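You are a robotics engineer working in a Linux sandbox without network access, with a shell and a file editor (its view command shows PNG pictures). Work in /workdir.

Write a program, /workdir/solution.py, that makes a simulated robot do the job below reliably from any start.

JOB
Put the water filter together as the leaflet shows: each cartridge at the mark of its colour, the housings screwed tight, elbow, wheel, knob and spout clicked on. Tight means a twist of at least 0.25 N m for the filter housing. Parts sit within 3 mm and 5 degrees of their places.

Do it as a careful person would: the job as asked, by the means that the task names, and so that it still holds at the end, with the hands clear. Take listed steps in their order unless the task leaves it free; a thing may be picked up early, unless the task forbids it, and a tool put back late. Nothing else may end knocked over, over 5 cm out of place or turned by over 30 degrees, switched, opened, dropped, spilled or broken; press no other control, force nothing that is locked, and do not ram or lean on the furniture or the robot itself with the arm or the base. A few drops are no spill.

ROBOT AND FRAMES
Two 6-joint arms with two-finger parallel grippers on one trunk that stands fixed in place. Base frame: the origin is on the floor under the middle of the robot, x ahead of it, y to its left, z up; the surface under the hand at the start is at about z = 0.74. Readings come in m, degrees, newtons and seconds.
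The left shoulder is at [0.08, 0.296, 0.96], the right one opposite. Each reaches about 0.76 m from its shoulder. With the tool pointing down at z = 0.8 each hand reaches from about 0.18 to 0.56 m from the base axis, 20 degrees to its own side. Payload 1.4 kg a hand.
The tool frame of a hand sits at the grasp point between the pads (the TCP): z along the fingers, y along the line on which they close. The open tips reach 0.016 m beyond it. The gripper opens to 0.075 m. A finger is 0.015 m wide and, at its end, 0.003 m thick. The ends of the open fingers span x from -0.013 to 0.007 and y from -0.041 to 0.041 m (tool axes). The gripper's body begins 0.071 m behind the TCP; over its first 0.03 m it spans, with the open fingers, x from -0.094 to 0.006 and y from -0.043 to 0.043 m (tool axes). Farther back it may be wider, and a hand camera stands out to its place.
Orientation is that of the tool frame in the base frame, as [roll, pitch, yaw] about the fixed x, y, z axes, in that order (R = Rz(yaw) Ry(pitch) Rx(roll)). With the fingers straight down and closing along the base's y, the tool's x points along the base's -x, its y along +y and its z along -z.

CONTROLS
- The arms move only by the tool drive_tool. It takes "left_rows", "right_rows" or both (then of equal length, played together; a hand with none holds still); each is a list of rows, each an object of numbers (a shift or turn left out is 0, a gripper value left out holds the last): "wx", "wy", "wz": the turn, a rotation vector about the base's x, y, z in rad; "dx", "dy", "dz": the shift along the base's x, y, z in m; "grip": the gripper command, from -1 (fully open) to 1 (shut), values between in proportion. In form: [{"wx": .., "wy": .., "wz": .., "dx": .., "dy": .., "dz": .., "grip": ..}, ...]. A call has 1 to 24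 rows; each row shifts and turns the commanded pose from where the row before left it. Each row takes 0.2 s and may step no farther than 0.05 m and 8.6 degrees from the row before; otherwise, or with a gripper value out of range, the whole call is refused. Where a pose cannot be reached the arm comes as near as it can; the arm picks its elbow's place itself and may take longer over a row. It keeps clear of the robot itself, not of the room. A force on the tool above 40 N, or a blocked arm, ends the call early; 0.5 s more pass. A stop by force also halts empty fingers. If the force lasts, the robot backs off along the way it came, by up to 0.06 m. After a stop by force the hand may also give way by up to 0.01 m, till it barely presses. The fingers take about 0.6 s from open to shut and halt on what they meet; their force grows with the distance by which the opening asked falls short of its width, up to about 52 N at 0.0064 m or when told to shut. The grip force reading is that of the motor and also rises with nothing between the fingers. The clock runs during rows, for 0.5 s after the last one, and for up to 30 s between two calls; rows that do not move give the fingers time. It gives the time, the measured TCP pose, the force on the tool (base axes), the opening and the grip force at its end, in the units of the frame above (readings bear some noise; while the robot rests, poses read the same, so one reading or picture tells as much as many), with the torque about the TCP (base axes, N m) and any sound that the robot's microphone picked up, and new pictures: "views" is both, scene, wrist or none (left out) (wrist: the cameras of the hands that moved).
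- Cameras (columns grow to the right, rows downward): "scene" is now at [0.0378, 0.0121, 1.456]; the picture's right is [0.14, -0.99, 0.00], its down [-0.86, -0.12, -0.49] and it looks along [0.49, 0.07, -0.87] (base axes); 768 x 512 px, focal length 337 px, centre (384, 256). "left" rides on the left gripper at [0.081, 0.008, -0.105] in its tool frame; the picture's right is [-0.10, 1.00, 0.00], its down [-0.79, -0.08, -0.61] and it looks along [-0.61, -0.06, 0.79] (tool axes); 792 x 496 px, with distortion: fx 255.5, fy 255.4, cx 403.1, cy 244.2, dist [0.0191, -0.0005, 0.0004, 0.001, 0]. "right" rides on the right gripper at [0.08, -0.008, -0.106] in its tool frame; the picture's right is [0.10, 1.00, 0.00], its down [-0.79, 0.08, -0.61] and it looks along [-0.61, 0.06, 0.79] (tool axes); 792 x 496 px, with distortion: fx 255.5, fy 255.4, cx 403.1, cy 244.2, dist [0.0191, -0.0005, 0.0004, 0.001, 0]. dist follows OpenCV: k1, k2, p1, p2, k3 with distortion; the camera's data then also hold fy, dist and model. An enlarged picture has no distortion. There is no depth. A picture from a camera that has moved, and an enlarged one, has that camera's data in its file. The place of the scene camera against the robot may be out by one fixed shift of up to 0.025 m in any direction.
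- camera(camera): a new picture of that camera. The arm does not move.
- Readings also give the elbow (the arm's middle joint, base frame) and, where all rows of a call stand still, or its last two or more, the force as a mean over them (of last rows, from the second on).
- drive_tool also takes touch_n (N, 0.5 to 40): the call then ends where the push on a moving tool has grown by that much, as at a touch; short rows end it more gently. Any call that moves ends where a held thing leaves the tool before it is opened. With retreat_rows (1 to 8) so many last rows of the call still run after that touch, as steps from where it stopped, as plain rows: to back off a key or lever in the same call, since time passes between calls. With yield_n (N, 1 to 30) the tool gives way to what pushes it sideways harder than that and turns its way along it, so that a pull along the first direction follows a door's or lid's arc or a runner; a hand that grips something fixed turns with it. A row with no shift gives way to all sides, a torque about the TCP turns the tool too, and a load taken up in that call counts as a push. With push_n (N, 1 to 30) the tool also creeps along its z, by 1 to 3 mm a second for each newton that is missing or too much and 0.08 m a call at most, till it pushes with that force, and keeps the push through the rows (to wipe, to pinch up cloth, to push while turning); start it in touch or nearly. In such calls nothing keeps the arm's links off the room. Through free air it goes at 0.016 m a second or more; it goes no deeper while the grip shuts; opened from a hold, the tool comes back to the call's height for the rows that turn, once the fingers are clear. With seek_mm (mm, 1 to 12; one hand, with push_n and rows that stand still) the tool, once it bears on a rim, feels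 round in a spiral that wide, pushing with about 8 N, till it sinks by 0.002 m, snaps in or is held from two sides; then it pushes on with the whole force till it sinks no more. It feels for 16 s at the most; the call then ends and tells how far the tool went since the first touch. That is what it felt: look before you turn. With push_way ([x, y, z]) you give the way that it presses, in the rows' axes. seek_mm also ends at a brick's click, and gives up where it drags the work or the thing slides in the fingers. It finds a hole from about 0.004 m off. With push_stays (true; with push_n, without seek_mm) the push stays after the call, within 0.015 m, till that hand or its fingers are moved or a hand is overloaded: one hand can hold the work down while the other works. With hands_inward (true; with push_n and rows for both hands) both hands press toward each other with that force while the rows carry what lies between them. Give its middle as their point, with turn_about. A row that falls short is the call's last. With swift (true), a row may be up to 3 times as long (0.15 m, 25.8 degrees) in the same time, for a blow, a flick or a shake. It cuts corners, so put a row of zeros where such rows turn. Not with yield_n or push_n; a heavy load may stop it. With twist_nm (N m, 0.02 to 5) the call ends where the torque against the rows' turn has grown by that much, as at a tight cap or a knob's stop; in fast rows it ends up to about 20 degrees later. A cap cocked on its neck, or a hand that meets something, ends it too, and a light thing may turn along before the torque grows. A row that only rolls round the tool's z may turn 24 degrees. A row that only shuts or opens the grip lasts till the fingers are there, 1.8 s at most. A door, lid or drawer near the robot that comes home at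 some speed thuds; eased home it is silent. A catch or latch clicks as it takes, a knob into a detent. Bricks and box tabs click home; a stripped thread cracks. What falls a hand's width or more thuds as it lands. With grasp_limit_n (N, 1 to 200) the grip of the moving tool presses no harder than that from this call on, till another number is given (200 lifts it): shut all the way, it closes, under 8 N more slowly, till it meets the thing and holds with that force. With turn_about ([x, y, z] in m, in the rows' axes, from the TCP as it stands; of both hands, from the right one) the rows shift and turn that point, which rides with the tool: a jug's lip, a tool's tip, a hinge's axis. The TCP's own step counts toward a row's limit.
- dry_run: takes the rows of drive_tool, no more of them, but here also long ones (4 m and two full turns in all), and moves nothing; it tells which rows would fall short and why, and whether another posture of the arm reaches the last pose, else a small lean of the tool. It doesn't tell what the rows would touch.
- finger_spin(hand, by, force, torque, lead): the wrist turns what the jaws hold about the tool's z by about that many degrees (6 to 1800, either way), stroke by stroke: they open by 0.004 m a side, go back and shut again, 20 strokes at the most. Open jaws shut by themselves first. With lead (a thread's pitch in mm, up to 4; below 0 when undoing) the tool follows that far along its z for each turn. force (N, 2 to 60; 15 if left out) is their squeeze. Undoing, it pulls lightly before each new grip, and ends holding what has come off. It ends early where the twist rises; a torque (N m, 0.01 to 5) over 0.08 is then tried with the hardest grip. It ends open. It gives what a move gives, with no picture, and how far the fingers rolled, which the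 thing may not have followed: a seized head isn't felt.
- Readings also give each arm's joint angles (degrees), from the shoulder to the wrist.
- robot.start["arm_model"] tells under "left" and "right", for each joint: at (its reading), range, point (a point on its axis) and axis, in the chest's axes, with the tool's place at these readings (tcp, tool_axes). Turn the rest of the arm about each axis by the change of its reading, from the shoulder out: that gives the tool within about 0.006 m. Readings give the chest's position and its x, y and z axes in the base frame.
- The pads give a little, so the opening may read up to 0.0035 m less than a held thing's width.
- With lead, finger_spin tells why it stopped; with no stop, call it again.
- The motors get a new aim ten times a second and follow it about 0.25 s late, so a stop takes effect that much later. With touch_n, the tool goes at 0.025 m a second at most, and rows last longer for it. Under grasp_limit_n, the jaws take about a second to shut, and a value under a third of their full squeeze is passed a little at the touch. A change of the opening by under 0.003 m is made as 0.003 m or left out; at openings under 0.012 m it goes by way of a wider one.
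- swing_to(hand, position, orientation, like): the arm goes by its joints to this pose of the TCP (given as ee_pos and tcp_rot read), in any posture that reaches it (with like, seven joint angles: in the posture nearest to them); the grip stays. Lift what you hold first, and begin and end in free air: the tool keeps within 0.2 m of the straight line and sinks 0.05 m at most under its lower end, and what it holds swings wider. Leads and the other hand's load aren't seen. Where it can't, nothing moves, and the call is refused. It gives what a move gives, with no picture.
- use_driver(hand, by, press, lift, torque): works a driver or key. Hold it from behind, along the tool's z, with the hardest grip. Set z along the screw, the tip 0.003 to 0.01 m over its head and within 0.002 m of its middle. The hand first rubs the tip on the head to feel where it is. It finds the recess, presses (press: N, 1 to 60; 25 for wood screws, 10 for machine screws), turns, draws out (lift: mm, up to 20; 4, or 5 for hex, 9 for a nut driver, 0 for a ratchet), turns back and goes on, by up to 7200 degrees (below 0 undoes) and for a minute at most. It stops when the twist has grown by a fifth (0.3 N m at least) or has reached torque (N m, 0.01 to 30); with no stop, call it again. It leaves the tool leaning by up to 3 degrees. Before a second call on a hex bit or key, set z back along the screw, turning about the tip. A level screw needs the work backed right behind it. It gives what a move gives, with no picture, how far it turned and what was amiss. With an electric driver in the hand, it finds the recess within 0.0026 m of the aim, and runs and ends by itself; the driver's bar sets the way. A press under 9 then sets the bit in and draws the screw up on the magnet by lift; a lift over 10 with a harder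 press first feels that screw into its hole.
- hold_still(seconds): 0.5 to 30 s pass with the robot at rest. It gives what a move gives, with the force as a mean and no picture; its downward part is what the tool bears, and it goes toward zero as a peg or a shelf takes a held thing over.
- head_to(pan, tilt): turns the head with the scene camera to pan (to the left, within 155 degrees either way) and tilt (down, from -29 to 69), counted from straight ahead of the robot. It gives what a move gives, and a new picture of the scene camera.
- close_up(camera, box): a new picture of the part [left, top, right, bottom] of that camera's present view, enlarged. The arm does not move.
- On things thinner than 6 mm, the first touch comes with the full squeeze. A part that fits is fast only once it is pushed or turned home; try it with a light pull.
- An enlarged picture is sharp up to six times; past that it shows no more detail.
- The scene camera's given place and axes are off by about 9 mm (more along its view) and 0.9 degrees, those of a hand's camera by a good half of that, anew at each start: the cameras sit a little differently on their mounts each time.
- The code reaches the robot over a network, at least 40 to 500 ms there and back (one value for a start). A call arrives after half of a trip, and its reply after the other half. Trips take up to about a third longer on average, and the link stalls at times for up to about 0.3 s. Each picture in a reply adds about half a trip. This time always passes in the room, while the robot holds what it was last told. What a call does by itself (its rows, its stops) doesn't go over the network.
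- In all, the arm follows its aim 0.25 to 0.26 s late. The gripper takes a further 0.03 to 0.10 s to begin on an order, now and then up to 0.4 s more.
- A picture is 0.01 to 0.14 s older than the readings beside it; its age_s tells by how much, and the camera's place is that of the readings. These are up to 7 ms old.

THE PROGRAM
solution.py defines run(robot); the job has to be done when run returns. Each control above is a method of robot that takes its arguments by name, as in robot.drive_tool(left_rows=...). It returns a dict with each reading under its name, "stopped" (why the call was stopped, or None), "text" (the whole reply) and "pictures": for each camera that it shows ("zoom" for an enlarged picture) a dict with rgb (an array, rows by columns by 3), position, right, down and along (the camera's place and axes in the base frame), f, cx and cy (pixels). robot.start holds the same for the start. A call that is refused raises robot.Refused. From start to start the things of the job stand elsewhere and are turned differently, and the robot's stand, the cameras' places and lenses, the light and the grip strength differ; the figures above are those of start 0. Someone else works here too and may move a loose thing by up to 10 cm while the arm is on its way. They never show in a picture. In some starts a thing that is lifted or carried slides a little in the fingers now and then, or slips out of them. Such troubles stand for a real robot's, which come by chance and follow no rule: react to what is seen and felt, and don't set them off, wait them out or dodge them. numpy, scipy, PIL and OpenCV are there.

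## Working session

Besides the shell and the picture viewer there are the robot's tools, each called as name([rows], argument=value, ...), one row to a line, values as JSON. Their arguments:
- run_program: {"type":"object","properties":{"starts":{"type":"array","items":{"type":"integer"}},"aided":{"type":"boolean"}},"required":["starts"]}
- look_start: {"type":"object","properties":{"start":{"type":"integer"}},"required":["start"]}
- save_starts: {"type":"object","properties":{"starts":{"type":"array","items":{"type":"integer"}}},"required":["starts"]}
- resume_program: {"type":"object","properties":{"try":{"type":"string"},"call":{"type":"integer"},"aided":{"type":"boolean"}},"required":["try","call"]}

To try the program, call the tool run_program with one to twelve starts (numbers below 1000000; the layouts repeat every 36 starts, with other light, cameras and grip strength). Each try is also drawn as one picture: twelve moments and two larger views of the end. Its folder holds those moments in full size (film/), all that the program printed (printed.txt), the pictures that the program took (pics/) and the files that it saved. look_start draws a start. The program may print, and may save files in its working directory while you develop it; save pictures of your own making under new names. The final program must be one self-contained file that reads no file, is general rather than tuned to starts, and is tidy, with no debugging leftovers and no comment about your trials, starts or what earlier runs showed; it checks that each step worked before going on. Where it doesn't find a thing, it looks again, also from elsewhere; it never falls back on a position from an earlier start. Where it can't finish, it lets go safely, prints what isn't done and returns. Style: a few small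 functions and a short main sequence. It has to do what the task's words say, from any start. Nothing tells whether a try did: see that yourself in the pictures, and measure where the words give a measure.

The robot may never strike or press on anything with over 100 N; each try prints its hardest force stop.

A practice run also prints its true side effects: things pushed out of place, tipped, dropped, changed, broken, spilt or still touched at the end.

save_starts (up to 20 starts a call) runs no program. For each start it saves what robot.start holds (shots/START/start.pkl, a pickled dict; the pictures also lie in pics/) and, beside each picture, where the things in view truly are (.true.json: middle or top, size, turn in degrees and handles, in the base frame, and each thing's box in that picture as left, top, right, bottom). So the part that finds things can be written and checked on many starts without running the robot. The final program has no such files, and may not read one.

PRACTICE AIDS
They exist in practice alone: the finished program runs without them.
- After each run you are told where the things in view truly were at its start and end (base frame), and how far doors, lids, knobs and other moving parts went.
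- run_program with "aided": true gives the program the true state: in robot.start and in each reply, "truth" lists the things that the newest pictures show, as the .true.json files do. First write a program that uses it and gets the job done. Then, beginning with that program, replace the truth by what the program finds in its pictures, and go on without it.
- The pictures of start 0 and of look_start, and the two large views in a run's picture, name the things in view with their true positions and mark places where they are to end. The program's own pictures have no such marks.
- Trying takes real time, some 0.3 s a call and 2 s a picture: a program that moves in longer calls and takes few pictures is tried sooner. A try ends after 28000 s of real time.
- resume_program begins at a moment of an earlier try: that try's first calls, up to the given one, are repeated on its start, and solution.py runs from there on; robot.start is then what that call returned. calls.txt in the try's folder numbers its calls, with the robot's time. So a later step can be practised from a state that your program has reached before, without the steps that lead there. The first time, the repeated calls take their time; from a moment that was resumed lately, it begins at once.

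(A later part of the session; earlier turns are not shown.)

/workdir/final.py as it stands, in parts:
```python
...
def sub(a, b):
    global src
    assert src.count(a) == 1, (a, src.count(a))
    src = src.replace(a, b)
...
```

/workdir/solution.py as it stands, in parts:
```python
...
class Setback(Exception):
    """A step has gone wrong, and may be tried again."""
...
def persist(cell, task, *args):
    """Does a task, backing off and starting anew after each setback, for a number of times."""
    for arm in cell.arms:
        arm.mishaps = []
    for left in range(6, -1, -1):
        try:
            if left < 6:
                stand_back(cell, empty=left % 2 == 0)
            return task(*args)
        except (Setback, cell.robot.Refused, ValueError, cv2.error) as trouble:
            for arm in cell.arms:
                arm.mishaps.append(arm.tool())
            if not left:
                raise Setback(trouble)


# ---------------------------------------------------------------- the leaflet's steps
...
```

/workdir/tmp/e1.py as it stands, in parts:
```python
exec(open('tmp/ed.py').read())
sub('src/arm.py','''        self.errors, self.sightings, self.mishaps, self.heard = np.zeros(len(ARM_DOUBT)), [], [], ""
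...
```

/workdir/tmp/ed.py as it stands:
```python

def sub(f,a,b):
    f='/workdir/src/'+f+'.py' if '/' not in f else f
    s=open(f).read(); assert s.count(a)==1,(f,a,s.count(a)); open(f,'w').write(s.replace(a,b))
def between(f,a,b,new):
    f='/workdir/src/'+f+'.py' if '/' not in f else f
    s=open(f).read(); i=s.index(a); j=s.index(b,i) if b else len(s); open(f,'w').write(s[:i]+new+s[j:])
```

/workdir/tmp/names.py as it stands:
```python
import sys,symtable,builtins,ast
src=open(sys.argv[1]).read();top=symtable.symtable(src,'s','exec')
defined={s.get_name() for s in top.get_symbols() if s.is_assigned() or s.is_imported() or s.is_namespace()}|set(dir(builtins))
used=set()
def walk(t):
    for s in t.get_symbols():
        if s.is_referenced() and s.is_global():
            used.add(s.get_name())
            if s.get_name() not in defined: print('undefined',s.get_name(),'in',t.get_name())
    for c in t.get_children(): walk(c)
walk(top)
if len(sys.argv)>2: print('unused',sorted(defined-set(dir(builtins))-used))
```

run_program(starts=[2000,2001,2002,2003,2004,2005,2006,2007,2008,2009,2010,2011])

```text
start 2000: the program ran to its end; ended at 1812 s after 1218 calls; force stops 0; side effects: none; picture: runs/045_start2000/film.png
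truly, at the start (base frame, m): filter base middle [0.495, 0.092, 0.769], turned -90.0 degrees; sealing ring middle [0.383, 0.191, 0.756], turned -96.0 degrees; sediment cartridge middle [0.484, 0.347, 0.785], turned 90.0 degrees; sealing ring middle [0.373, 0.102, 0.756], turned -96.0 degrees; carbon cartridge middle [0.625, 0.349, 0.785], turned -102.0 degrees; sealing ring middle [0.363, 0.012, 0.756], turned -96.0 degrees; mineral cartridge middle [0.511, 0.442, 0.785], turned -101.0 degrees; filter housing middle [0.351, -0.137, 0.768], turned -10.0 degrees; filter housing middle [0.332, -0.37, 0.768], turned 172.0 degrees; filter housing middle [0.41, -0.239, 0.768], turned 163.0 degrees; inlet elbow middle [0.364, 0.361, 0.749], turned 68.0 degrees; month wheel middle [0.332, 0.273, 0.746], turned -19.0 degrees; flow knob middle [0.3, -0.217, 0.751], turned -151.0 degrees; swan neck spout middle [0.545, -0.244, 0.829], turned -4.0 degrees; seal rest middle [0.373, 0.102, 0.747], turned -96.0 degrees; spout block middle [0.548, -0.202, 0.757], turned -94.0 degrees
truly, at the end (base frame, m): filter base middle [0.495, 0.092, 0.769], turned -90.0 degrees; sealing ring middle [0.495, 0.192, 0.777], turned -111.0 degrees; sediment cartridge middle [0.495, 0.192, 0.82], turned 68.0 degrees; sealing ring middle [0.495, 0.108, 0.777], turned -111.0 degrees; carbon cartridge middle [0.495, 0.107, 0.82], turned -149.0 degrees; sealing ring middle [0.495, 0.021, 0.777], turned -116.0 degrees; mineral cartridge middle [0.495, 0.022, 0.82], turned -149.0 degrees; filter housing middle [0.495, 0.192, 0.839], turned -168.0 degrees; filter housing middle [0.495, 0.022, 0.839], turned -149.0 degrees; filter housing middle [0.495, 0.107, 0.839], turned 13.0 degrees; inlet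 elbow middle [0.524, 0.269, 0.792], turned -90.0 degrees; month wheel middle [0.468, 0.262, 0.782], turned 49.0 degrees; flow knob middle [0.466, -0.068, 0.786], turned 165.0 degrees; swan neck spout middle [0.487, -0.068, 0.86], turned -90.0 degrees
The water filter is put together.

start 2001: the program ran to its end; ended at 2069 s after 1396 calls; force stops 0; side effects: none; picture: runs/045_start2001/film.png
truly, at the start (base frame, m): filter base middle [0.545, 0.16, 0.769], turned -94.0 degrees; sealing ring middle [0.335, 0.26, 0.756], turned -65.0 degrees; sediment cartridge middle [0.587, 0.437, 0.785], turned 86.0 degrees; sealing ring middle [0.374, 0.179, 0.756], turned -65.0 degrees; carbon cartridge middle [0.673, 0.531, 0.785], turned -65.0 degrees; sealing ring middle [0.412, 0.098, 0.756], turned -65.0 degrees; mineral cartridge middle [0.356, 0.509, 0.785], turned -88.0 degrees; filter housing middle [0.345, -0.084, 0.768], turned -69.0 degrees; filter housing middle [0.276, -0.226, 0.768], turned -140.0 degrees; filter housing middle [0.542, -0.329, 0.768], turned -63.0 degrees; inlet elbow middle [0.518, 0.496, 0.749], turned -59.0 degrees; month wheel middle [0.388, 0.366, 0.746], turned 3.0 degrees; flow knob middle [0.265, -0.103, 0.751], turned 89.0 degrees; swan neck spout middle [0.497, -0.156, 0.829], turned -17.0 degrees; seal rest middle [0.374, 0.179, 0.747], turned -65.0 degrees; spout block middle [0.509, -0.116, 0.757], turned -107.0 degrees
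truly, at the end (base frame, m): filter base middle [0.545, 0.16, 0.769], turned -93.0 degrees; sealing ring middle [0.551, 0.261, 0.777], turned -129.0 degrees; sediment cartridge middle [0.551, 0.26, 0.82], turned 69.0 degrees; sealing ring middle [0.545, 0.175, 0.777], turned -143.0 degrees; carbon cartridge middle [0.546, 0.175, 0.82], turned -74.0 degrees; sealing ring middle [0.54, 0.089, 0.777], turned -37.0 degrees; mineral cartridge middle [0.54, 0.09, 0.82], turned -155.0 degrees; filter housing middle [0.551, 0.26, 0.839], turned 164.0 degrees; filter housing middle [0.546, 0.175, 0.839], turned -140.0 degrees; filter housing middle [0.541, 0.09, 0.839], turned -171.0 degrees; inlet elbow middle [0.583, 0.335, 0.792], turned -93.0 degrees; month wheel middle [0.527, 0.331, 0.782], turned 61.0 degrees; flow knob middle [0.507, 0.002, 0.786], turned 129.0 degrees; swan neck spout middle [0.528, 0.003, 0.86], turned -97.0 degrees
The water filter is put together.

start 2002: the program ran to its end; ended at 2140 s after 1185 calls; force stops 0; side effects: none; picture: runs/045_start2002/film.png
truly, at the start (base frame, m): filter base middle [0.503, 0.05, 0.769], turned -89.0 degrees; sealing ring middle [0.291, 0.15, 0.756], turned -68.0 degrees; sediment cartridge middle [0.553, 0.404, 0.785], turned -98.0 degrees; sealing ring middle [0.324, 0.067, 0.756], turned -68.0 degrees; carbon cartridge middle [0.486, 0.441, 0.785], turned -94.0 degrees; sealing ring middle [0.358, -0.017, 0.756], turned -68.0 degrees; mineral cartridge middle [0.506, 0.511, 0.785], turned -48.0 degrees; filter housing middle [0.358, -0.219, 0.768], turned 2.0 degrees; filter housing middle [0.258, -0.389, 0.768], turned 154.0 degrees; filter housing middle [0.472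, -0.412, 0.768], turned -133.0 degrees; inlet elbow middle [0.505, 0.342, 0.749], turned 39.0 degrees; month wheel middle [0.384, 0.313, 0.746], turned 175.0 degrees; flow knob middle [0.359, -0.107, 0.751], turned 28.0 degrees; swan neck spout middle [0.538, -0.281, 0.829], turned 13.0 degrees; seal rest middle [0.324, 0.067, 0.747], turned -68.0 degrees; spout block middle [0.528, -0.24, 0.757], turned -77.0 degrees
truly, at the end (base frame, m): filter base middle [0.503, 0.05, 0.769], turned -89.0 degrees; sealing ring middle [0.501, 0.151, 0.777], turned -127.0 degrees; sediment cartridge middle [0.5, 0.15, 0.82], turned -129.0 degrees; sealing ring middle [0.502, 0.064, 0.777], turned -139.0 degrees; carbon cartridge middle [0.502, 0.065, 0.82], turned -142.0 degrees; sealing ring middle [0.505, -0.019, 0.777], turned -59.0 degrees; mineral cartridge middle [0.504, -0.02, 0.82], turned -77.0 degrees; filter housing middle [0.501, 0.15, 0.839], turned -169.0 degrees; filter housing middle [0.504, -0.02, 0.839], turned -153.0 degrees; filter housing middle [0.503, 0.065, 0.839], turned -142.0 degrees; inlet elbow middle [0.528, 0.228, 0.792], turned -89.0 degrees; month wheel middle [0.472, 0.219, 0.782], turned -126.0 degrees; flow knob middle [0.478, -0.111, 0.786], turned -13.0 degrees; swan neck spout middle [0.498, -0.11, 0.86], turned -89.0 degrees
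The water filter is put together.

start 2003: the program ran to its end; ended at 1706 s after 1154 calls; force stops 0; side effects: none; picture: runs/045_start2003/film.png
truly, at the start (base frame, m): filter base middle [0.479, 0.04, 0.769], turned -84.0 degrees; sealing ring middle [0.276, 0.141, 0.756], turned -71.0 degrees; sediment cartridge middle [0.476, 0.353, 0.785], turned -179.0 degrees; sealing ring middle [0.306, 0.056, 0.756], turned -71.0 degrees; carbon cartridge middle [0.509, 0.462, 0.785], turned -133.0 degrees; sealing ring middle [0.336, -0.029, 0.756], turned -71.0 degrees; mineral cartridge middle [0.348, 0.392, 0.785], turned -76.0 degrees; filter housing middle [0.385, -0.259, 0.768], turned -9.0 degrees; filter housing middle [0.305, -0.401, 0.768], turned 120.0 degrees; filter housing middle [0.416, -0.426, 0.768], turned -79.0 degrees; inlet elbow middle [0.372, 0.29, 0.749], turned -45.0 degrees; month wheel middle [0.337, 0.233, 0.746], turned 178.0 degrees; flow knob middle [0.343, -0.112, 0.751], turned -10.0 degrees; swan neck spout middle [0.65, -0.186, 0.829], turned 1.0 degrees; seal rest middle [0.306, 0.056, 0.747], turned -71.0 degrees; spout block middle [0.648, -0.144, 0.757], turned -89.0 degrees
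truly, at the end (base frame, m): filter base middle [0.479, 0.04, 0.769], turned -84.0 degrees; sealing ring middle [0.468, 0.14, 0.777], turned -79.0 degrees; sediment cartridge middle [0.469, 0.139, 0.82], turned 156.0 degrees; sealing ring middle [0.478, 0.056, 0.777], turned -145.0 degrees; carbon cartridge middle [0.477, 0.055, 0.82], turned 178.0 degrees; sealing ring middle [0.485, -0.03, 0.777], turned -64.0 degrees; mineral cartridge middle [0.485, -0.03, 0.82], turned -139.0 degrees; filter housing middle [0.469, 0.14, 0.839], turned -169.0 degrees; filter housing middle [0.486, -0.03, 0.839], turned -92.0 degrees; filter housing middle [0.477, 0.055, 0.839], turned -170.0 degrees; inlet elbow middle [0.489, 0.219, 0.792], turned -84.0 degrees; month wheel middle [0.434, 0.207, 0.782], turned -106.0 degrees; flow knob middle [0.466, -0.122, 0.786], turned -35.0 degrees; swan neck spout middle [0.487, -0.12, 0.86], turned -84.0 degrees
The water filter is put together.

start 2004: the program ran to its end; ended at 1972 s after 1250 calls; force stops 0; side effects: none; picture: runs/045_start2004/film.png
truly, at the start (base frame, m): filter base middle [0.505, 0.122, 0.769], turned -90.0 degrees; sealing ring middle [0.314, 0.301, 0.756], turned -79.0 degrees; sediment cartridge middle [0.631, 0.337, 0.785], turned -49.0 degrees; sealing ring middle [0.331, 0.213, 0.756], turned -79.0 degrees; carbon cartridge middle [0.525, 0.543, 0.785], turned -121.0 degrees; sealing ring middle [0.348, 0.124, 0.756], turned -79.0 degrees; mineral cartridge middle [0.389, 0.6, 0.785], turned -64.0 degrees; filter housing middle [0.452, -0.184, 0.768], turned -158.0 degrees; filter housing middle [0.326, -0.305, 0.768], turned 119.0 degrees; filter housing middle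 [0.46, -0.323, 0.768], turned -143.0 degrees; inlet elbow middle [0.425, 0.466, 0.749], turned -169.0 degrees; month wheel middle [0.313, 0.425, 0.746], turned -141.0 degrees; flow knob middle [0.324, 0.006, 0.751], turned 85.0 degrees; swan neck spout middle [0.626, -0.201, 0.829], turned -17.0 degrees; seal rest middle [0.331, 0.213, 0.747], turned -79.0 degrees; spout block middle [0.638, -0.16, 0.757], turned -107.0 degrees
truly, at the end (base frame, m): filter base middle [0.505, 0.122, 0.769], turned -90.0 degrees; sealing ring middle [0.505, 0.222, 0.777], turned -105.0 degrees; sediment cartridge middle [0.505, 0.222, 0.82], turned -63.0 degrees; sealing ring middle [0.505, 0.137, 0.777], turned -121.0 degrees; carbon cartridge middle [0.505, 0.137, 0.82], turned -169.0 degrees; sealing ring middle [0.505, 0.051, 0.777], turned -116.0 degrees; mineral cartridge middle [0.505, 0.052, 0.82], turned -132.0 degrees; filter housing middle [0.505, 0.222, 0.839], turned -66.0 degrees; filter housing middle [0.505, 0.052, 0.839], turned -158.0 degrees; filter housing middle [0.505, 0.137, 0.839], turned 163.0 degrees; inlet elbow middle [0.533, 0.299, 0.792], turned -90.0 degrees; month wheel middle [0.477, 0.292, 0.782], turned -105.0 degrees; flow knob middle [0.477, -0.038, 0.786], turned 60.0 degrees; swan neck spout middle [0.497, -0.037, 0.86], turned -91.0 degrees
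The water filter is put together.

start 2005: the program ran to its end; ended at 1757 s after 1177 calls; force stops 0; side effects: none; picture: runs/045_start2005/film.png
truly, at the start (base frame, m): filter base middle [0.517, 0.134, 0.769], turned -83.0 degrees; sealing ring middle [0.36, 0.268, 0.756], turned -105.0 degrees; sediment cartridge middle [0.611, 0.381, 0.785], turned -94.0 degrees; sealing ring middle [0.336, 0.181, 0.756], turned -105.0 degrees; carbon cartridge middle [0.531, 0.547, 0.785], turned -18.0 degrees; sealing ring middle [0.313, 0.094, 0.756], turned -105.0 degrees; mineral cartridge middle [0.468, 0.383, 0.785], turned -36.0 degrees; filter housing middle [0.455, -0.148, 0.768], turned 90.0 degrees; filter housing middle [0.309, -0.153, 0.768], turned 0.0 degrees; filter housing middle [0.366, -0.301, 0.768], turned -86.0 degrees; inlet elbow middle [0.47, 0.513, 0.749], turned 144.0 degrees; month wheel middle [0.382, 0.389, 0.746], turned -94.0 degrees; flow knob middle [0.368, -0.052, 0.751], turned -55.0 degrees; swan neck spout middle [0.55, -0.217, 0.829], turned -12.0 degrees; seal rest middle [0.336, 0.181, 0.747], turned -105.0 degrees; spout block middle [0.559, -0.176, 0.757], turned -102.0 degrees
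truly, at the end (base frame, m): filter base middle [0.517, 0.134, 0.769], turned -83.0 degrees; sealing ring middle [0.505, 0.234, 0.777], turned -94.0 degrees; sediment cartridge middle [0.505, 0.233, 0.82], turned -107.0 degrees; sealing ring middle [0.515, 0.149, 0.777], turned -104.0 degrees; carbon cartridge middle [0.515, 0.149, 0.82], turned -60.0 degrees; sealing ring middle [0.525, 0.064, 0.777], turned -138.0 degrees; mineral cartridge middle [0.525, 0.065, 0.82], turned -72.0 degrees; filter housing middle [0.515, 0.149, 0.839], turned 161.0 degrees; filter housing middle [0.505, 0.233, 0.839], turned -163.0 degrees; filter housing middle [0.525, 0.065, 0.839], turned -152.0 degrees; inlet elbow middle [0.524, 0.313, 0.792], turned -83.0 degrees; month wheel middle [0.469, 0.299, 0.782], turned -45.0 degrees; flow knob middle [0.508, -0.028, 0.786], turned -65.0 degrees; swan neck spout middle [0.529, -0.025, 0.86], turned -84.0 degrees
The water filter is put together.

start 2006: the program ran to its end; ended at 2176 s after 1283 calls; force stops 0; side effects: none; picture: runs/045_start2006/film.png
truly, at the start (base frame, m): filter base middle [0.586, 0.104, 0.769], turned -91.0 degrees; sealing ring middle [0.446, 0.107, 0.756], turned -82.0 degrees; sediment cartridge middle [0.545, 0.374, 0.785], turned -13.0 degrees; sealing ring middle [0.459, 0.018, 0.756], turned -82.0 degrees; carbon cartridge middle [0.622, 0.474, 0.785], turned 72.0 degrees; sealing ring middle [0.472, -0.071, 0.756], turned -82.0 degrees; mineral cartridge middle [0.517, 0.461, 0.785], turned -149.0 degrees; filter housing middle [0.56, -0.192, 0.768], turned 21.0 degrees; filter housing middle [0.421, -0.221, 0.768], turned -60.0 degrees; filter housing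 middle [0.658, -0.352, 0.768], turned -149.0 degrees; inlet elbow middle [0.484, 0.365, 0.749], turned 165.0 degrees; month wheel middle [0.41, 0.251, 0.746], turned -110.0 degrees; flow knob middle [0.378, -0.019, 0.751], turned -12.0 degrees; swan neck spout middle [0.762, -0.234, 0.829], turned 6.0 degrees; seal rest middle [0.459, 0.018, 0.747], turned -82.0 degrees
truly, at the end (base frame, m): filter base middle [0.586, 0.104, 0.769], turned -91.0 degrees; sealing ring middle [0.587, 0.204, 0.777], turned -95.0 degrees; sediment cartridge middle [0.587, 0.204, 0.82], turned -33.0 degrees; sealing ring middle [0.586, 0.118, 0.777], turned -106.0 degrees; carbon cartridge middle [0.586, 0.119, 0.82], turned 43.0 degrees; sealing ring middle [0.584, 0.035, 0.777], turned -61.0 degrees; mineral cartridge middle [0.586, 0.034, 0.82], turned 160.0 degrees; filter housing middle [0.586, 0.119, 0.839], turned -142.0 degrees; filter housing middle [0.587, 0.204, 0.839], turned -165.0 degrees; filter housing middle [0.585, 0.034, 0.839], turned -57.0 degrees; inlet elbow middle [0.616, 0.281, 0.792], turned -90.0 degrees; month wheel middle [0.56, 0.274, 0.782], turned -147.0 degrees; flow knob middle [0.557, -0.056, 0.786], turned -30.0 degrees; swan neck spout middle [0.577, -0.055, 0.86], turned -92.0 degrees
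The water filter is put together.

start 2007: the program ran to its end; ended at 1664 s after 1152 calls; force stops 0; side effects: none; picture: runs/045_start2007/film.png
truly, at the start (base frame, m): filter base middle [0.557, 0.12, 0.769], turned 97.0 degrees; sealing ring middle [0.366, 0.161, 0.756], turned -105.0 degrees; sediment cartridge middle [0.679, 0.411, 0.785], turned -112.0 degrees; sealing ring middle [0.342, 0.074, 0.756], turned -105.0 degrees; carbon cartridge middle [0.593, 0.496, 0.785], turned -45.0 degrees; sealing ring middle [0.319, -0.012, 0.756], turned -105.0 degrees; mineral cartridge middle [0.566, 0.372, 0.785], turned 134.0 degrees; filter housing middle [0.413, -0.186, 0.8], turned -111.0 degrees; filter housing middle [0.413, -0.321, 0.768], turned -18.0 degrees; filter housing middle [0.565, -0.31, 0.768], turned 132.0 degrees; inlet elbow middle [0.353, 0.43, 0.749], turned 174.0 degrees; month wheel middle [0.337, 0.289, 0.746], turned 148.0 degrees; flow knob middle [0.367, -0.109, 0.751], turned 55.0 degrees; swan neck spout middle [0.695, -0.188, 0.829], turned 7.0 degrees; seal rest middle [0.342, 0.074, 0.747], turned -105.0 degrees; spout block middle [0.689, -0.146, 0.757], turned -83.0 degrees
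truly, at the end (base frame, m): filter base middle [0.557, 0.12, 0.769], turned 97.0 degrees; sealing ring middle [0.549, 0.19, 0.777], turned -99.0 degrees; sediment cartridge middle [0.569, 0.021, 0.82], turned -127.0 degrees; sealing ring middle [0.559, 0.105, 0.777], turned -99.0 degrees; carbon cartridge middle [0.559, 0.105, 0.82], turned -83.0 degrees; sealing ring middle [0.568, 0.021, 0.777], turned -144.0 degrees; mineral cartridge middle [0.548, 0.19, 0.82], turned 113.0 degrees; filter housing middle [0.549, 0.19, 0.839], turned -76.0 degrees; filter housing middle [0.559, 0.105, 0.839], turned -178.0 degrees; filter housing middle [0.569, 0.021, 0.839], turned 137.0 degrees; inlet elbow middle [0.55, -0.059, 0.792], turned 97.0 degrees; month wheel middle [0.605, -0.045, 0.782], turned 155.0 degrees; flow knob middle [0.566, 0.282, 0.786], turned 107.0 degrees; swan neck spout middle [0.546, 0.28, 0.86], turned 97.0 degrees
The water filter is put together.

start 2008: the program ran to its end; ended at 1631 s after 1176 calls; force stops 0; side effects: none; picture: runs/045_start2008/film.png
truly, at the start (base frame, m): filter base middle [0.55, 0.1, 0.769], turned -90.0 degrees; sealing ring middle [0.319, 0.182, 0.756], turned -81.0 degrees; sediment cartridge middle [0.598, 0.341, 0.785], turned 31.0 degrees; sealing ring middle [0.333, 0.093, 0.756], turned -81.0 degrees; carbon cartridge middle [0.699, 0.381, 0.785], turned -151.0 degrees; sealing ring middle [0.346, 0.004, 0.756], turned -81.0 degrees; mineral cartridge middle [0.349, 0.523, 0.785], turned -34.0 degrees; filter housing middle [0.459, -0.169, 0.768], turned 9.0 degrees; filter housing middle [0.348, -0.318, 0.768], turned -8.0 degrees; filter housing middle [0.548,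 -0.424, 0.768], turned 159.0 degrees; inlet elbow middle [0.431, 0.279, 0.749], turned -89.0 degrees; month wheel middle [0.309, 0.344, 0.746], turned -137.0 degrees; flow knob middle [0.428, -0.068, 0.751], turned 4.0 degrees; swan neck spout middle [0.619, -0.216, 0.829], turned 4.0 degrees; seal rest middle [0.333, 0.093, 0.747], turned -81.0 degrees; spout block middle [0.616, -0.174, 0.757], turned -86.0 degrees
truly, at the end (base frame, m): filter base middle [0.55, 0.1, 0.769], turned -90.0 degrees; sealing ring middle [0.55, 0.2, 0.777], turned 72.0 degrees; sediment cartridge middle [0.549, 0.2, 0.82], turned 17.0 degrees; sealing ring middle [0.549, 0.115, 0.777], turned 83.0 degrees; carbon cartridge middle [0.55, 0.115, 0.82], turned -171.0 degrees; sealing ring middle [0.55, 0.029, 0.777], turned -41.0 degrees; mineral cartridge middle [0.55, 0.03, 0.82], turned -118.0 degrees; filter housing middle [0.55, 0.2, 0.839], turned -170.0 degrees; filter housing middle [0.55, 0.115, 0.839], turned -170.0 degrees; filter housing middle [0.55, 0.03, 0.839], turned -88.0 degrees; inlet elbow middle [0.578, 0.277, 0.792], turned -90.0 degrees; month wheel middle [0.522, 0.27, 0.782], turned -86.0 degrees; flow knob middle [0.522, -0.06, 0.786], turned -5.0 degrees; swan neck spout middle [0.542, -0.06, 0.86], turned -90.0 degrees
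The water filter is put together.

start 2009: the program ran to its end; ended at 1894 s after 1218 calls; force stops 0; side effects: none; picture: runs/045_start2009/film.png
truly, at the start (base frame, m): filter base middle [0.468, -0.012, 0.769], turned 77.0 degrees; sealing ring middle [0.249, 0.092, 0.756], turned -91.0 degrees; sediment cartridge middle [0.473, 0.274, 0.785], turned -4.0 degrees; sealing ring middle [0.247, 0.002, 0.756], turned -91.0 degrees; carbon cartridge middle [0.396, 0.434, 0.785], turned 105.0 degrees; sealing ring middle [0.245, -0.088, 0.756], turned -91.0 degrees; mineral cartridge middle [0.277, 0.354, 0.785], turned -39.0 degrees; filter housing middle [0.392, -0.299, 0.768], turned -96.0 degrees; filter housing middle [0.245, -0.305, 0.768], turned 137.0 degrees; filter housing middle [0.361, -0.438, 0.768], turned -20.0 degrees; inlet elbow middle [0.297, 0.212, 0.749], turned -68.0 degrees; month wheel middle [0.218, 0.211, 0.746], turned -24.0 degrees; flow knob middle [0.319, -0.118, 0.751], turned 17.0 degrees; swan neck spout middle [0.503, -0.361, 0.829], turned 2.0 degrees; seal rest middle [0.247, 0.002, 0.747], turned -91.0 degrees; spout block middle [0.502, -0.318, 0.757], turned -88.0 degrees
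truly, at the end (base frame, m): filter base middle [0.468, -0.012, 0.769], turned 77.0 degrees; sealing ring middle [0.483, 0.055, 0.777], turned 77.0 degrees; sediment cartridge middle [0.446, -0.11, 0.82], turned -47.0 degrees; sealing ring middle [0.464, -0.026, 0.777], turned 101.0 degrees; carbon cartridge middle [0.464, -0.027, 0.82], turned 58.0 degrees; sealing ring middle [0.445, -0.11, 0.777], turned -104.0 degrees; mineral cartridge middle [0.482, 0.056, 0.82], turned -139.0 degrees; filter housing middle [0.483, 0.056, 0.839], turned 143.0 degrees; filter housing middle [0.464, -0.027, 0.839], turned -145.0 degrees; filter housing middle [0.446, -0.11, 0.839], turned -166.0 degrees; inlet elbow middle [0.401, -0.179, 0.792], turned 75.0 degrees; month wheel middle [0.458, -0.184, 0.782], turned -90.0 degrees; flow knob middle [0.53, 0.138, 0.786], turned 54.0 degrees; swan neck spout middle [0.51, 0.143, 0.86], turned 79.0 degrees
The water filter is put together.

start 2010: the program ran to its end; ended at 1713 s after 1242 calls; force stops 0; side effects: none; picture: runs/045_start2010/film.png
truly, at the start (base frame, m): filter base middle [0.495, 0.142, 0.769], turned -90.0 degrees; sealing ring middle [0.304, 0.284, 0.756], turned -90.0 degrees; sediment cartridge middle [0.633, 0.305, 0.785], turned -79.0 degrees; sealing ring middle [0.304, 0.194, 0.756], turned -90.0 degrees; carbon cartridge middle [0.64, 0.512, 0.785], turned 49.0 degrees; sealing ring middle [0.304, 0.104, 0.756], turned -90.0 degrees; mineral cartridge middle [0.347, 0.445, 0.785], turned 110.0 degrees; filter housing middle [0.343, -0.168, 0.768], turned 171.0 degrees; filter housing middle [0.301, -0.343, 0.768], turned 147.0 degrees; filter housing middle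 [0.473, -0.309, 0.768], turned -94.0 degrees; inlet elbow middle [0.523, 0.4, 0.749], turned 162.0 degrees; month wheel middle [0.381, 0.379, 0.746], turned 0.0 degrees; flow knob middle [0.263, -0.071, 0.751], turned -61.0 degrees; swan neck spout middle [0.564, -0.203, 0.829], turned 18.0 degrees; seal rest middle [0.304, 0.194, 0.747], turned -90.0 degrees; spout block middle [0.551, -0.162, 0.757], turned -72.0 degrees
truly, at the end (base frame, m): filter base middle [0.495, 0.143, 0.769], turned -90.0 degrees; sealing ring middle [0.494, 0.243, 0.777], turned 11.0 degrees; sediment cartridge middle [0.495, 0.242, 0.82], turned -84.0 degrees; sealing ring middle [0.495, 0.158, 0.777], turned -90.0 degrees; carbon cartridge middle [0.495, 0.158, 0.82], turned 12.0 degrees; sealing ring middle [0.496, 0.073, 0.777], turned 82.0 degrees; mineral cartridge middle [0.496, 0.072, 0.82], turned 58.0 degrees; filter housing middle [0.495, 0.243, 0.839], turned 91.0 degrees; filter housing middle [0.496, 0.073, 0.839], turned -148.0 degrees; filter housing middle [0.495, 0.158, 0.839], turned -147.0 degrees; inlet elbow middle [0.522, 0.32, 0.792], turned -90.0 degrees; month wheel middle [0.466, 0.312, 0.782], turned 46.0 degrees; flow knob middle [0.468, -0.018, 0.786], turned -28.0 degrees; swan neck spout middle [0.489, -0.017, 0.86], turned -91.0 degrees
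The water filter is put together.

start 2011: the program ran to its end; ended at 2251 s after 1284 calls; force stops 0; side effects: none; picture: runs/045_start2011/film.png
truly, at the start (base frame, m): filter base middle [0.556, 0.16, 0.769], turned -97.0 degrees; sealing ring middle [0.334, 0.238, 0.756], turned -89.0 degrees; sediment cartridge middle [0.518, 0.451, 0.785], turned -113.0 degrees; sealing ring middle [0.335, 0.148, 0.756], turned -89.0 degrees; carbon cartridge middle [0.456, 0.542, 0.785], turned -173.0 degrees; sealing ring middle [0.337, 0.058, 0.756], turned -89.0 degrees; mineral cartridge middle [0.377, 0.54, 0.785], turned -38.0 degrees; filter housing middle [0.45, -0.127, 0.768], turned 146.0 degrees; filter housing middle [0.31, -0.249, 0.768], turned -160.0 degrees; filter housing middle [0.509, -0.268, 0.768], turned 96.0 degrees; inlet elbow middle [0.419, 0.324, 0.749], turned 93.0 degrees; month wheel middle [0.342, 0.322, 0.746], turned 33.0 degrees; flow knob middle [0.393, -0.035, 0.751], turned -18.0 degrees; swan neck spout middle [0.614, -0.164, 0.829], turned 13.0 degrees; seal rest middle [0.335, 0.148, 0.747], turned -89.0 degrees
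truly, at the end (base frame, m): filter base middle [0.556, 0.16, 0.769], turned -97.0 degrees; sealing ring middle [0.57, 0.259, 0.777], turned -128.0 degrees; sediment cartridge middle [0.569, 0.259, 0.82], turned -135.0 degrees; sealing ring middle [0.558, 0.175, 0.777], turned -22.0 degrees; carbon cartridge middle [0.558, 0.175, 0.82], turned 141.0 degrees; sealing ring middle [0.546, 0.091, 0.777], turned -120.0 degrees; mineral cartridge middle [0.547, 0.09, 0.82], turned -101.0 degrees; filter housing middle [0.569, 0.26, 0.839], turned 101.0 degrees; filter housing middle [0.558, 0.175, 0.839], turned -146.0 degrees; filter housing middle [0.547, 0.091, 0.839], turned 174.0 degrees; inlet elbow middle [0.607, 0.333, 0.792], turned -97.0 degrees; month wheel middle [0.55, 0.333, 0.782], turned 146.0 degrees; flow knob middle [0.508, 0.005, 0.786], turned -2.0 degrees; swan neck spout middle [0.528, 0.003, 0.86], turned -97.0 degrees
The water filter is put together.
```

```bash
cd /workdir; cp solution.py final_045.py; ls runs/045_start2001 | head; ls runs/045_start2001/film; for r in runs/045_start*; do echo $r $(grep head_to $r/calls.txt | awk '$1>120{printf "%s ", $1}'); done; tail -5 runs/045_start2001/calls.txt
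```

```text
calls.txt
film
film.png
pics
printed.txt
solution.py
00_0s.png
01_40s.png
02_94s.png
03_197s.png
04_310s.png
05_487s.png
06_680s.png
07_837s.png
08_1035s.png
09_1413s.png
10_1739s.png
11_2069s.png
runs/045_start2000 525 528 551 554
runs/045_start2001
runs/045_start2002
runs/045_start2003
runs/045_start2004 935 938
runs/045_start2005 543 546
runs/045_start2006 146 149
runs/045_start2007
runs/045_start2008
runs/045_start2009
runs/045_start2010 377
runs/045_start2011 747 750
1392 2065.6 s drive_tool
1393 2067.8 s drive_tool
1394 2068.1 s close_up
1395 2068.4 s close_up
1396 2068.6 s close_up
```

View /workdir/runs/045_start2001/film.png

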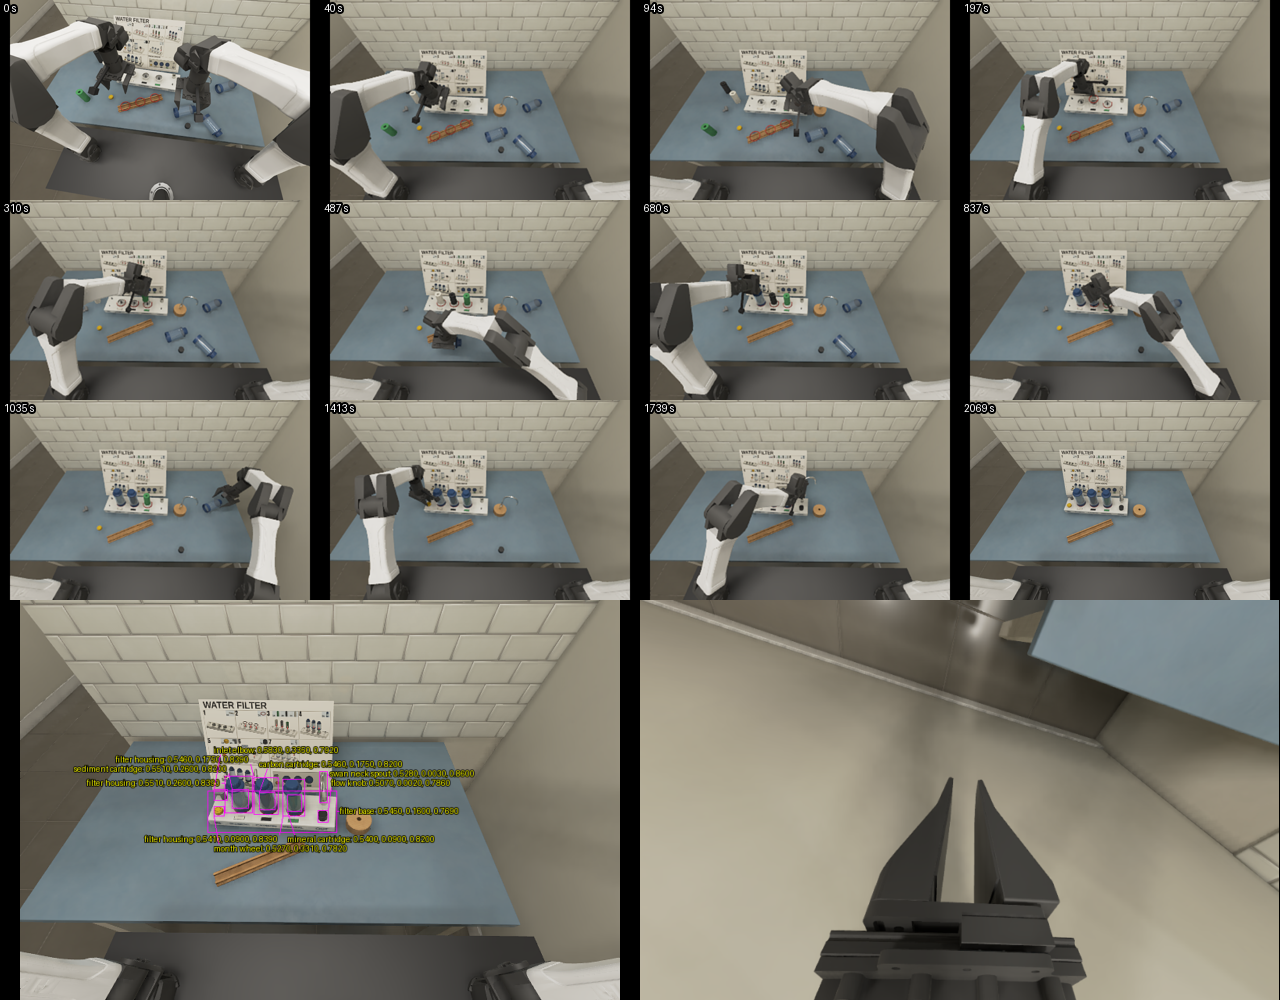

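```bash
cd /workdir && cat tmp/fp.py; sed -n '505,556p' runs/045_start2000/calls.txt | tr '\n' ';'; echo; ls runs/045_start2000/pics | wc -l; ls runs/045_start2000/pics | head -5; for r in 2004:935 2005:543 2006:146 2010:377 2011:747; do s=${r%:*}; c=${r#*:}; echo "== $r"; sed -n "$((c-24)),$((c+4))p" runs/045_start$s/calls.txt | awk '{printf "%s:%s ", $1, $4}'; echo; done
```

```text
import glob,cv2,numpy as np,os,sys
def pics(r):
    L=[l.split() for l in open(f'runs/{r}/calls.txt')]
    P=sorted([p for p in glob.glob(f'runs/{r}/pics/*.png') if not os.path.basename(p).startswith('000')],key=lambda p:int(os.path.basename(p).split('_')[0]))
    return dict(zip([int(l[0]) for l in L if l[3]!='drive_tool'],P))
out=[]
for a in sys.argv[1:]:
    r,cs=a.split(':');P=pics(r)
    for c in map(int,cs.split(',')):
        im=cv2.imread(P[c]) if c in P else np.zeros((10,10,3),np.uint8)
        im=cv2.resize(im,(480,310));cv2.putText(im,f'{r[-4:]} {c}',(5,20),0,.6,(0,255,255),2);out.append(im)
out+=[out[0]*0]*(-len(out)%4)
cv2.imwrite('tmp/m.png',np.vstack([np.hstack(out[i:i+4]) for i in range(0,len(out),4)]))
505 628.1 s drive_tool;506 629.4 s drive_tool;507 630.7 s drive_tool;508 632.5 s drive_tool;509 632.7 s close_up;510 633.1 s close_up;511 633.5 s close_up;512 634.6 s drive_tool;513 637.5 s drive_tool;514 637.6 s close_up;515 638.0 s close_up;516 638.4 s close_up;517 638.7 s close_up;518 639.1 s close_up;519 639.4 s close_up;520 639.8 s close_up;521 640.1 s close_up;522 640.4 s close_up;523 646.1 s drive_tool;524 646.3 s close_up;525 647.6 s head_to;526 647.9 s camera;527 648.3 s close_up;528 650.6 s head_to;529 662.1 s drive_tool;530 663.2 s drive_tool;531 663.4 s close_up;532 665.7 s drive_tool;533 666.0 s close_up;534 668.2 s drive_tool;535 669.8 s drive_tool;536 670.9 s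 drive_tool;537 672.1 s drive_tool;538 674.0 s drive_tool;539 674.8 s drive_tool;540 675.9 s drive_tool;541 677.4 s drive_tool;542 682.4 s drive_tool;543 682.5 s close_up;544 682.9 s close_up;545 683.2 s close_up;546 683.5 s close_up;547 683.9 s close_up;548 684.2 s close_up;549 684.5 s close_up;550 684.8 s close_up;551 686.1 s head_to;552 686.4 s camera;553 686.8 s close_up;554 689.0 s head_to;555 700.0 s drive_tool;556 701.3 s drive_tool;
862
000_left.json
000_left.png
000_right.json
000_right.png
000_scene.json
== 2004:935
911:drive_tool 912:drive_tool 913:drive_tool 914:drive_tool 915:drive_tool 916:drive_tool 917:close_up 918:drive_tool 919:drive_tool 920:drive_tool 921:drive_tool 922:close_up 923:drive_tool 924:close_up 925:drive_tool 926:drive_tool 927:close_up 928:close_up 929:close_up 930:close_up 931:close_up 932:close_up 933:close_up 934:close_up 935:head_to 936:camera 937:close_up 938:head_to 939:drive_tool 
== 2005:543
519:close_up 520:close_up 521:close_up 522:close_up 523:close_up 524:close_up 525:close_up 526:drive_tool 527:drive_tool 528:drive_tool 529:drive_tool 530:close_up 531:drive_tool 532:drive_tool 533:close_up 534:close_up 535:close_up 536:close_up 537:close_up 538:close_up 539:close_up 540:close_up 541:close_up 542:close_up 543:head_to 544:camera 545:close_up 546:head_to 547:drive_tool 
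== 2006:146
122:drive_tool 123:drive_tool 124:drive_tool 125:close_up 126:close_up 127:close_up 128:close_up 129:close_up 130:close_up 131:close_up 132:close_up 133:close_up 134:close_up 135:close_up 136:close_up 137:close_up 138:close_up 139:close_up 140:close_up 141:close_up 142:close_up 143:drive_tool 144:drive_tool 145:close_up 146:head_to 147:camera 148:close_up 149:head_to 150:drive_tool 
== 2010:377
353:drive_tool 354:drive_tool 355:drive_tool 356:drive_tool 357:drive_tool 358:drive_tool 359:drive_tool 360:close_up 361:close_up 362:close_up 363:close_up 364:close_up 365:close_up 366:close_up 367:close_up 368:close_up 369:close_up 370:close_up 371:close_up 372:close_up 373:close_up 374:drive_tool 375:drive_tool 376:close_up 377:head_to 378:drive_tool 379:drive_tool 380:drive_tool 381:close_up 
== 2011:747
723:close_up 724:close_up 725:close_up 726:close_up 727:close_up 728:close_up 729:close_up 730:drive_tool 731:drive_tool 732:drive_tool 733:drive_tool 734:drive_tool 735:close_up 736:drive_tool 737:drive_tool 738:close_up 739:close_up 740:close_up 741:close_up 742:close_up 743:close_up 744:close_up 745:close_up 746:close_up 747:head_to 748:camera 749:close_up 750:head_to 751:drive_tool 
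```

```bash
cd /workdir && python tmp/fp.py 045_start2000:511,526,527,533,552,553 045_start2004:917,922,924,936,937 045_start2005:530,544,545 045_start2006:147,148 045_start2011:735,748,749 045_start2010:376
```

```text
(no output)
```

View /workdir/tmp/m.png

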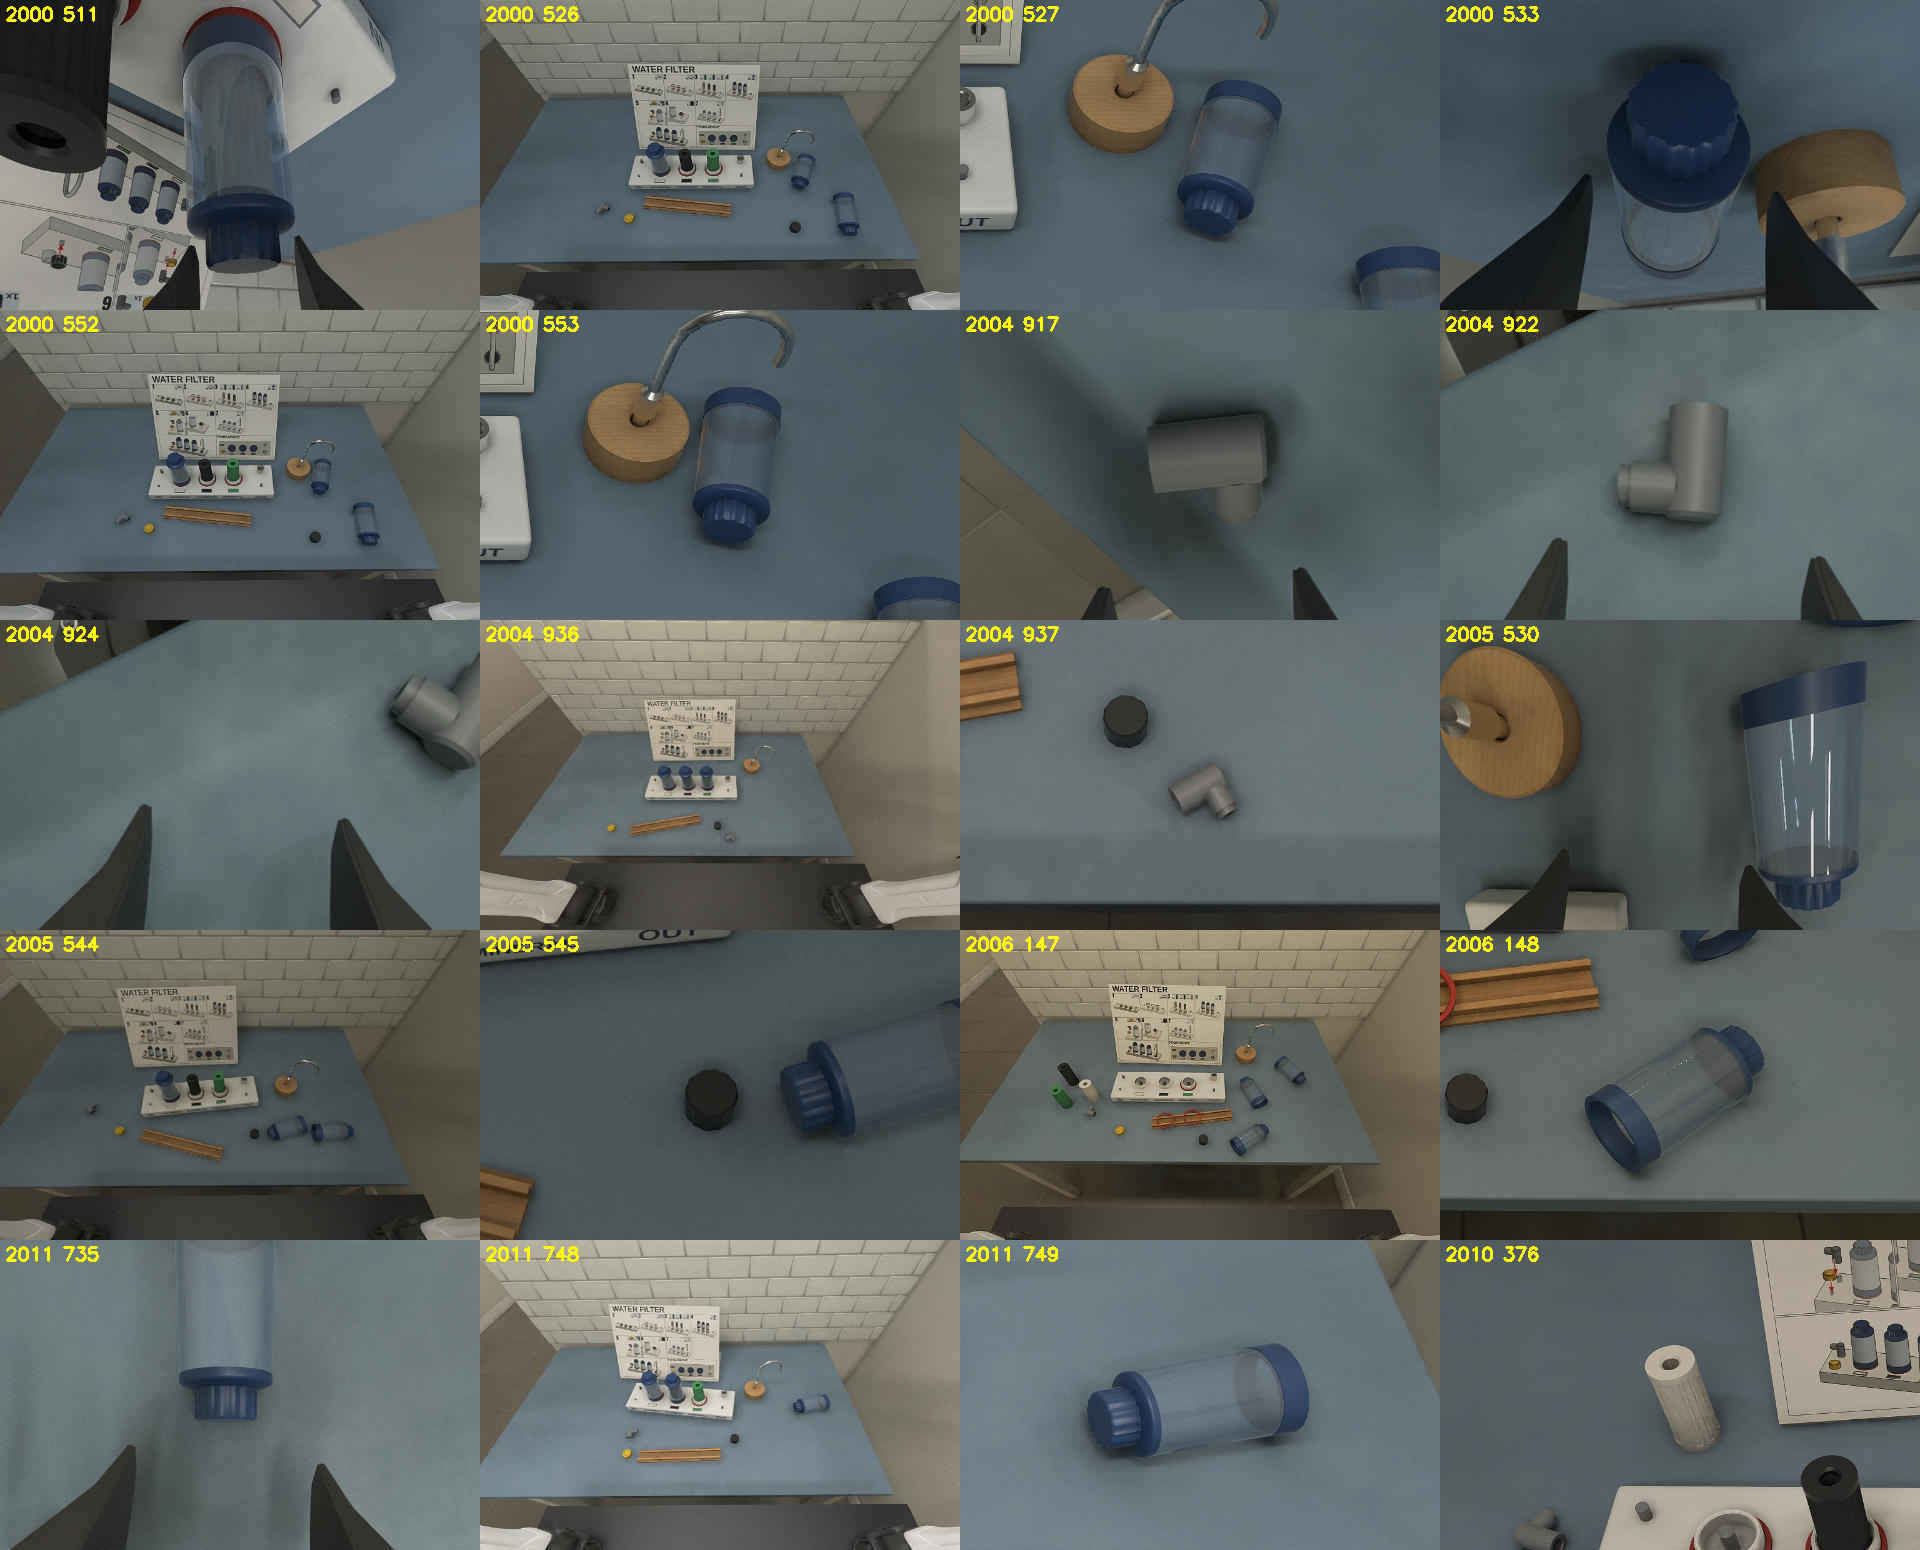

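```bash
cd /workdir && python - <<'EOF'
exec(open('tmp/ed.py').read())
sub('job','''                raise Setback(trouble)
''','''                raise Setback(trouble)
            print(f"Trying again: {trouble}.")
''')
EOF
python final.py && diff final_045.py solution.py; python tmp/names.py solution.py x; awk 'length>120' solution.py | wc -l; cp solution.py final_046.py
```

```text
1832a1833
>             print(f"Trying again: {trouble}.")
unused ['run']
0
```

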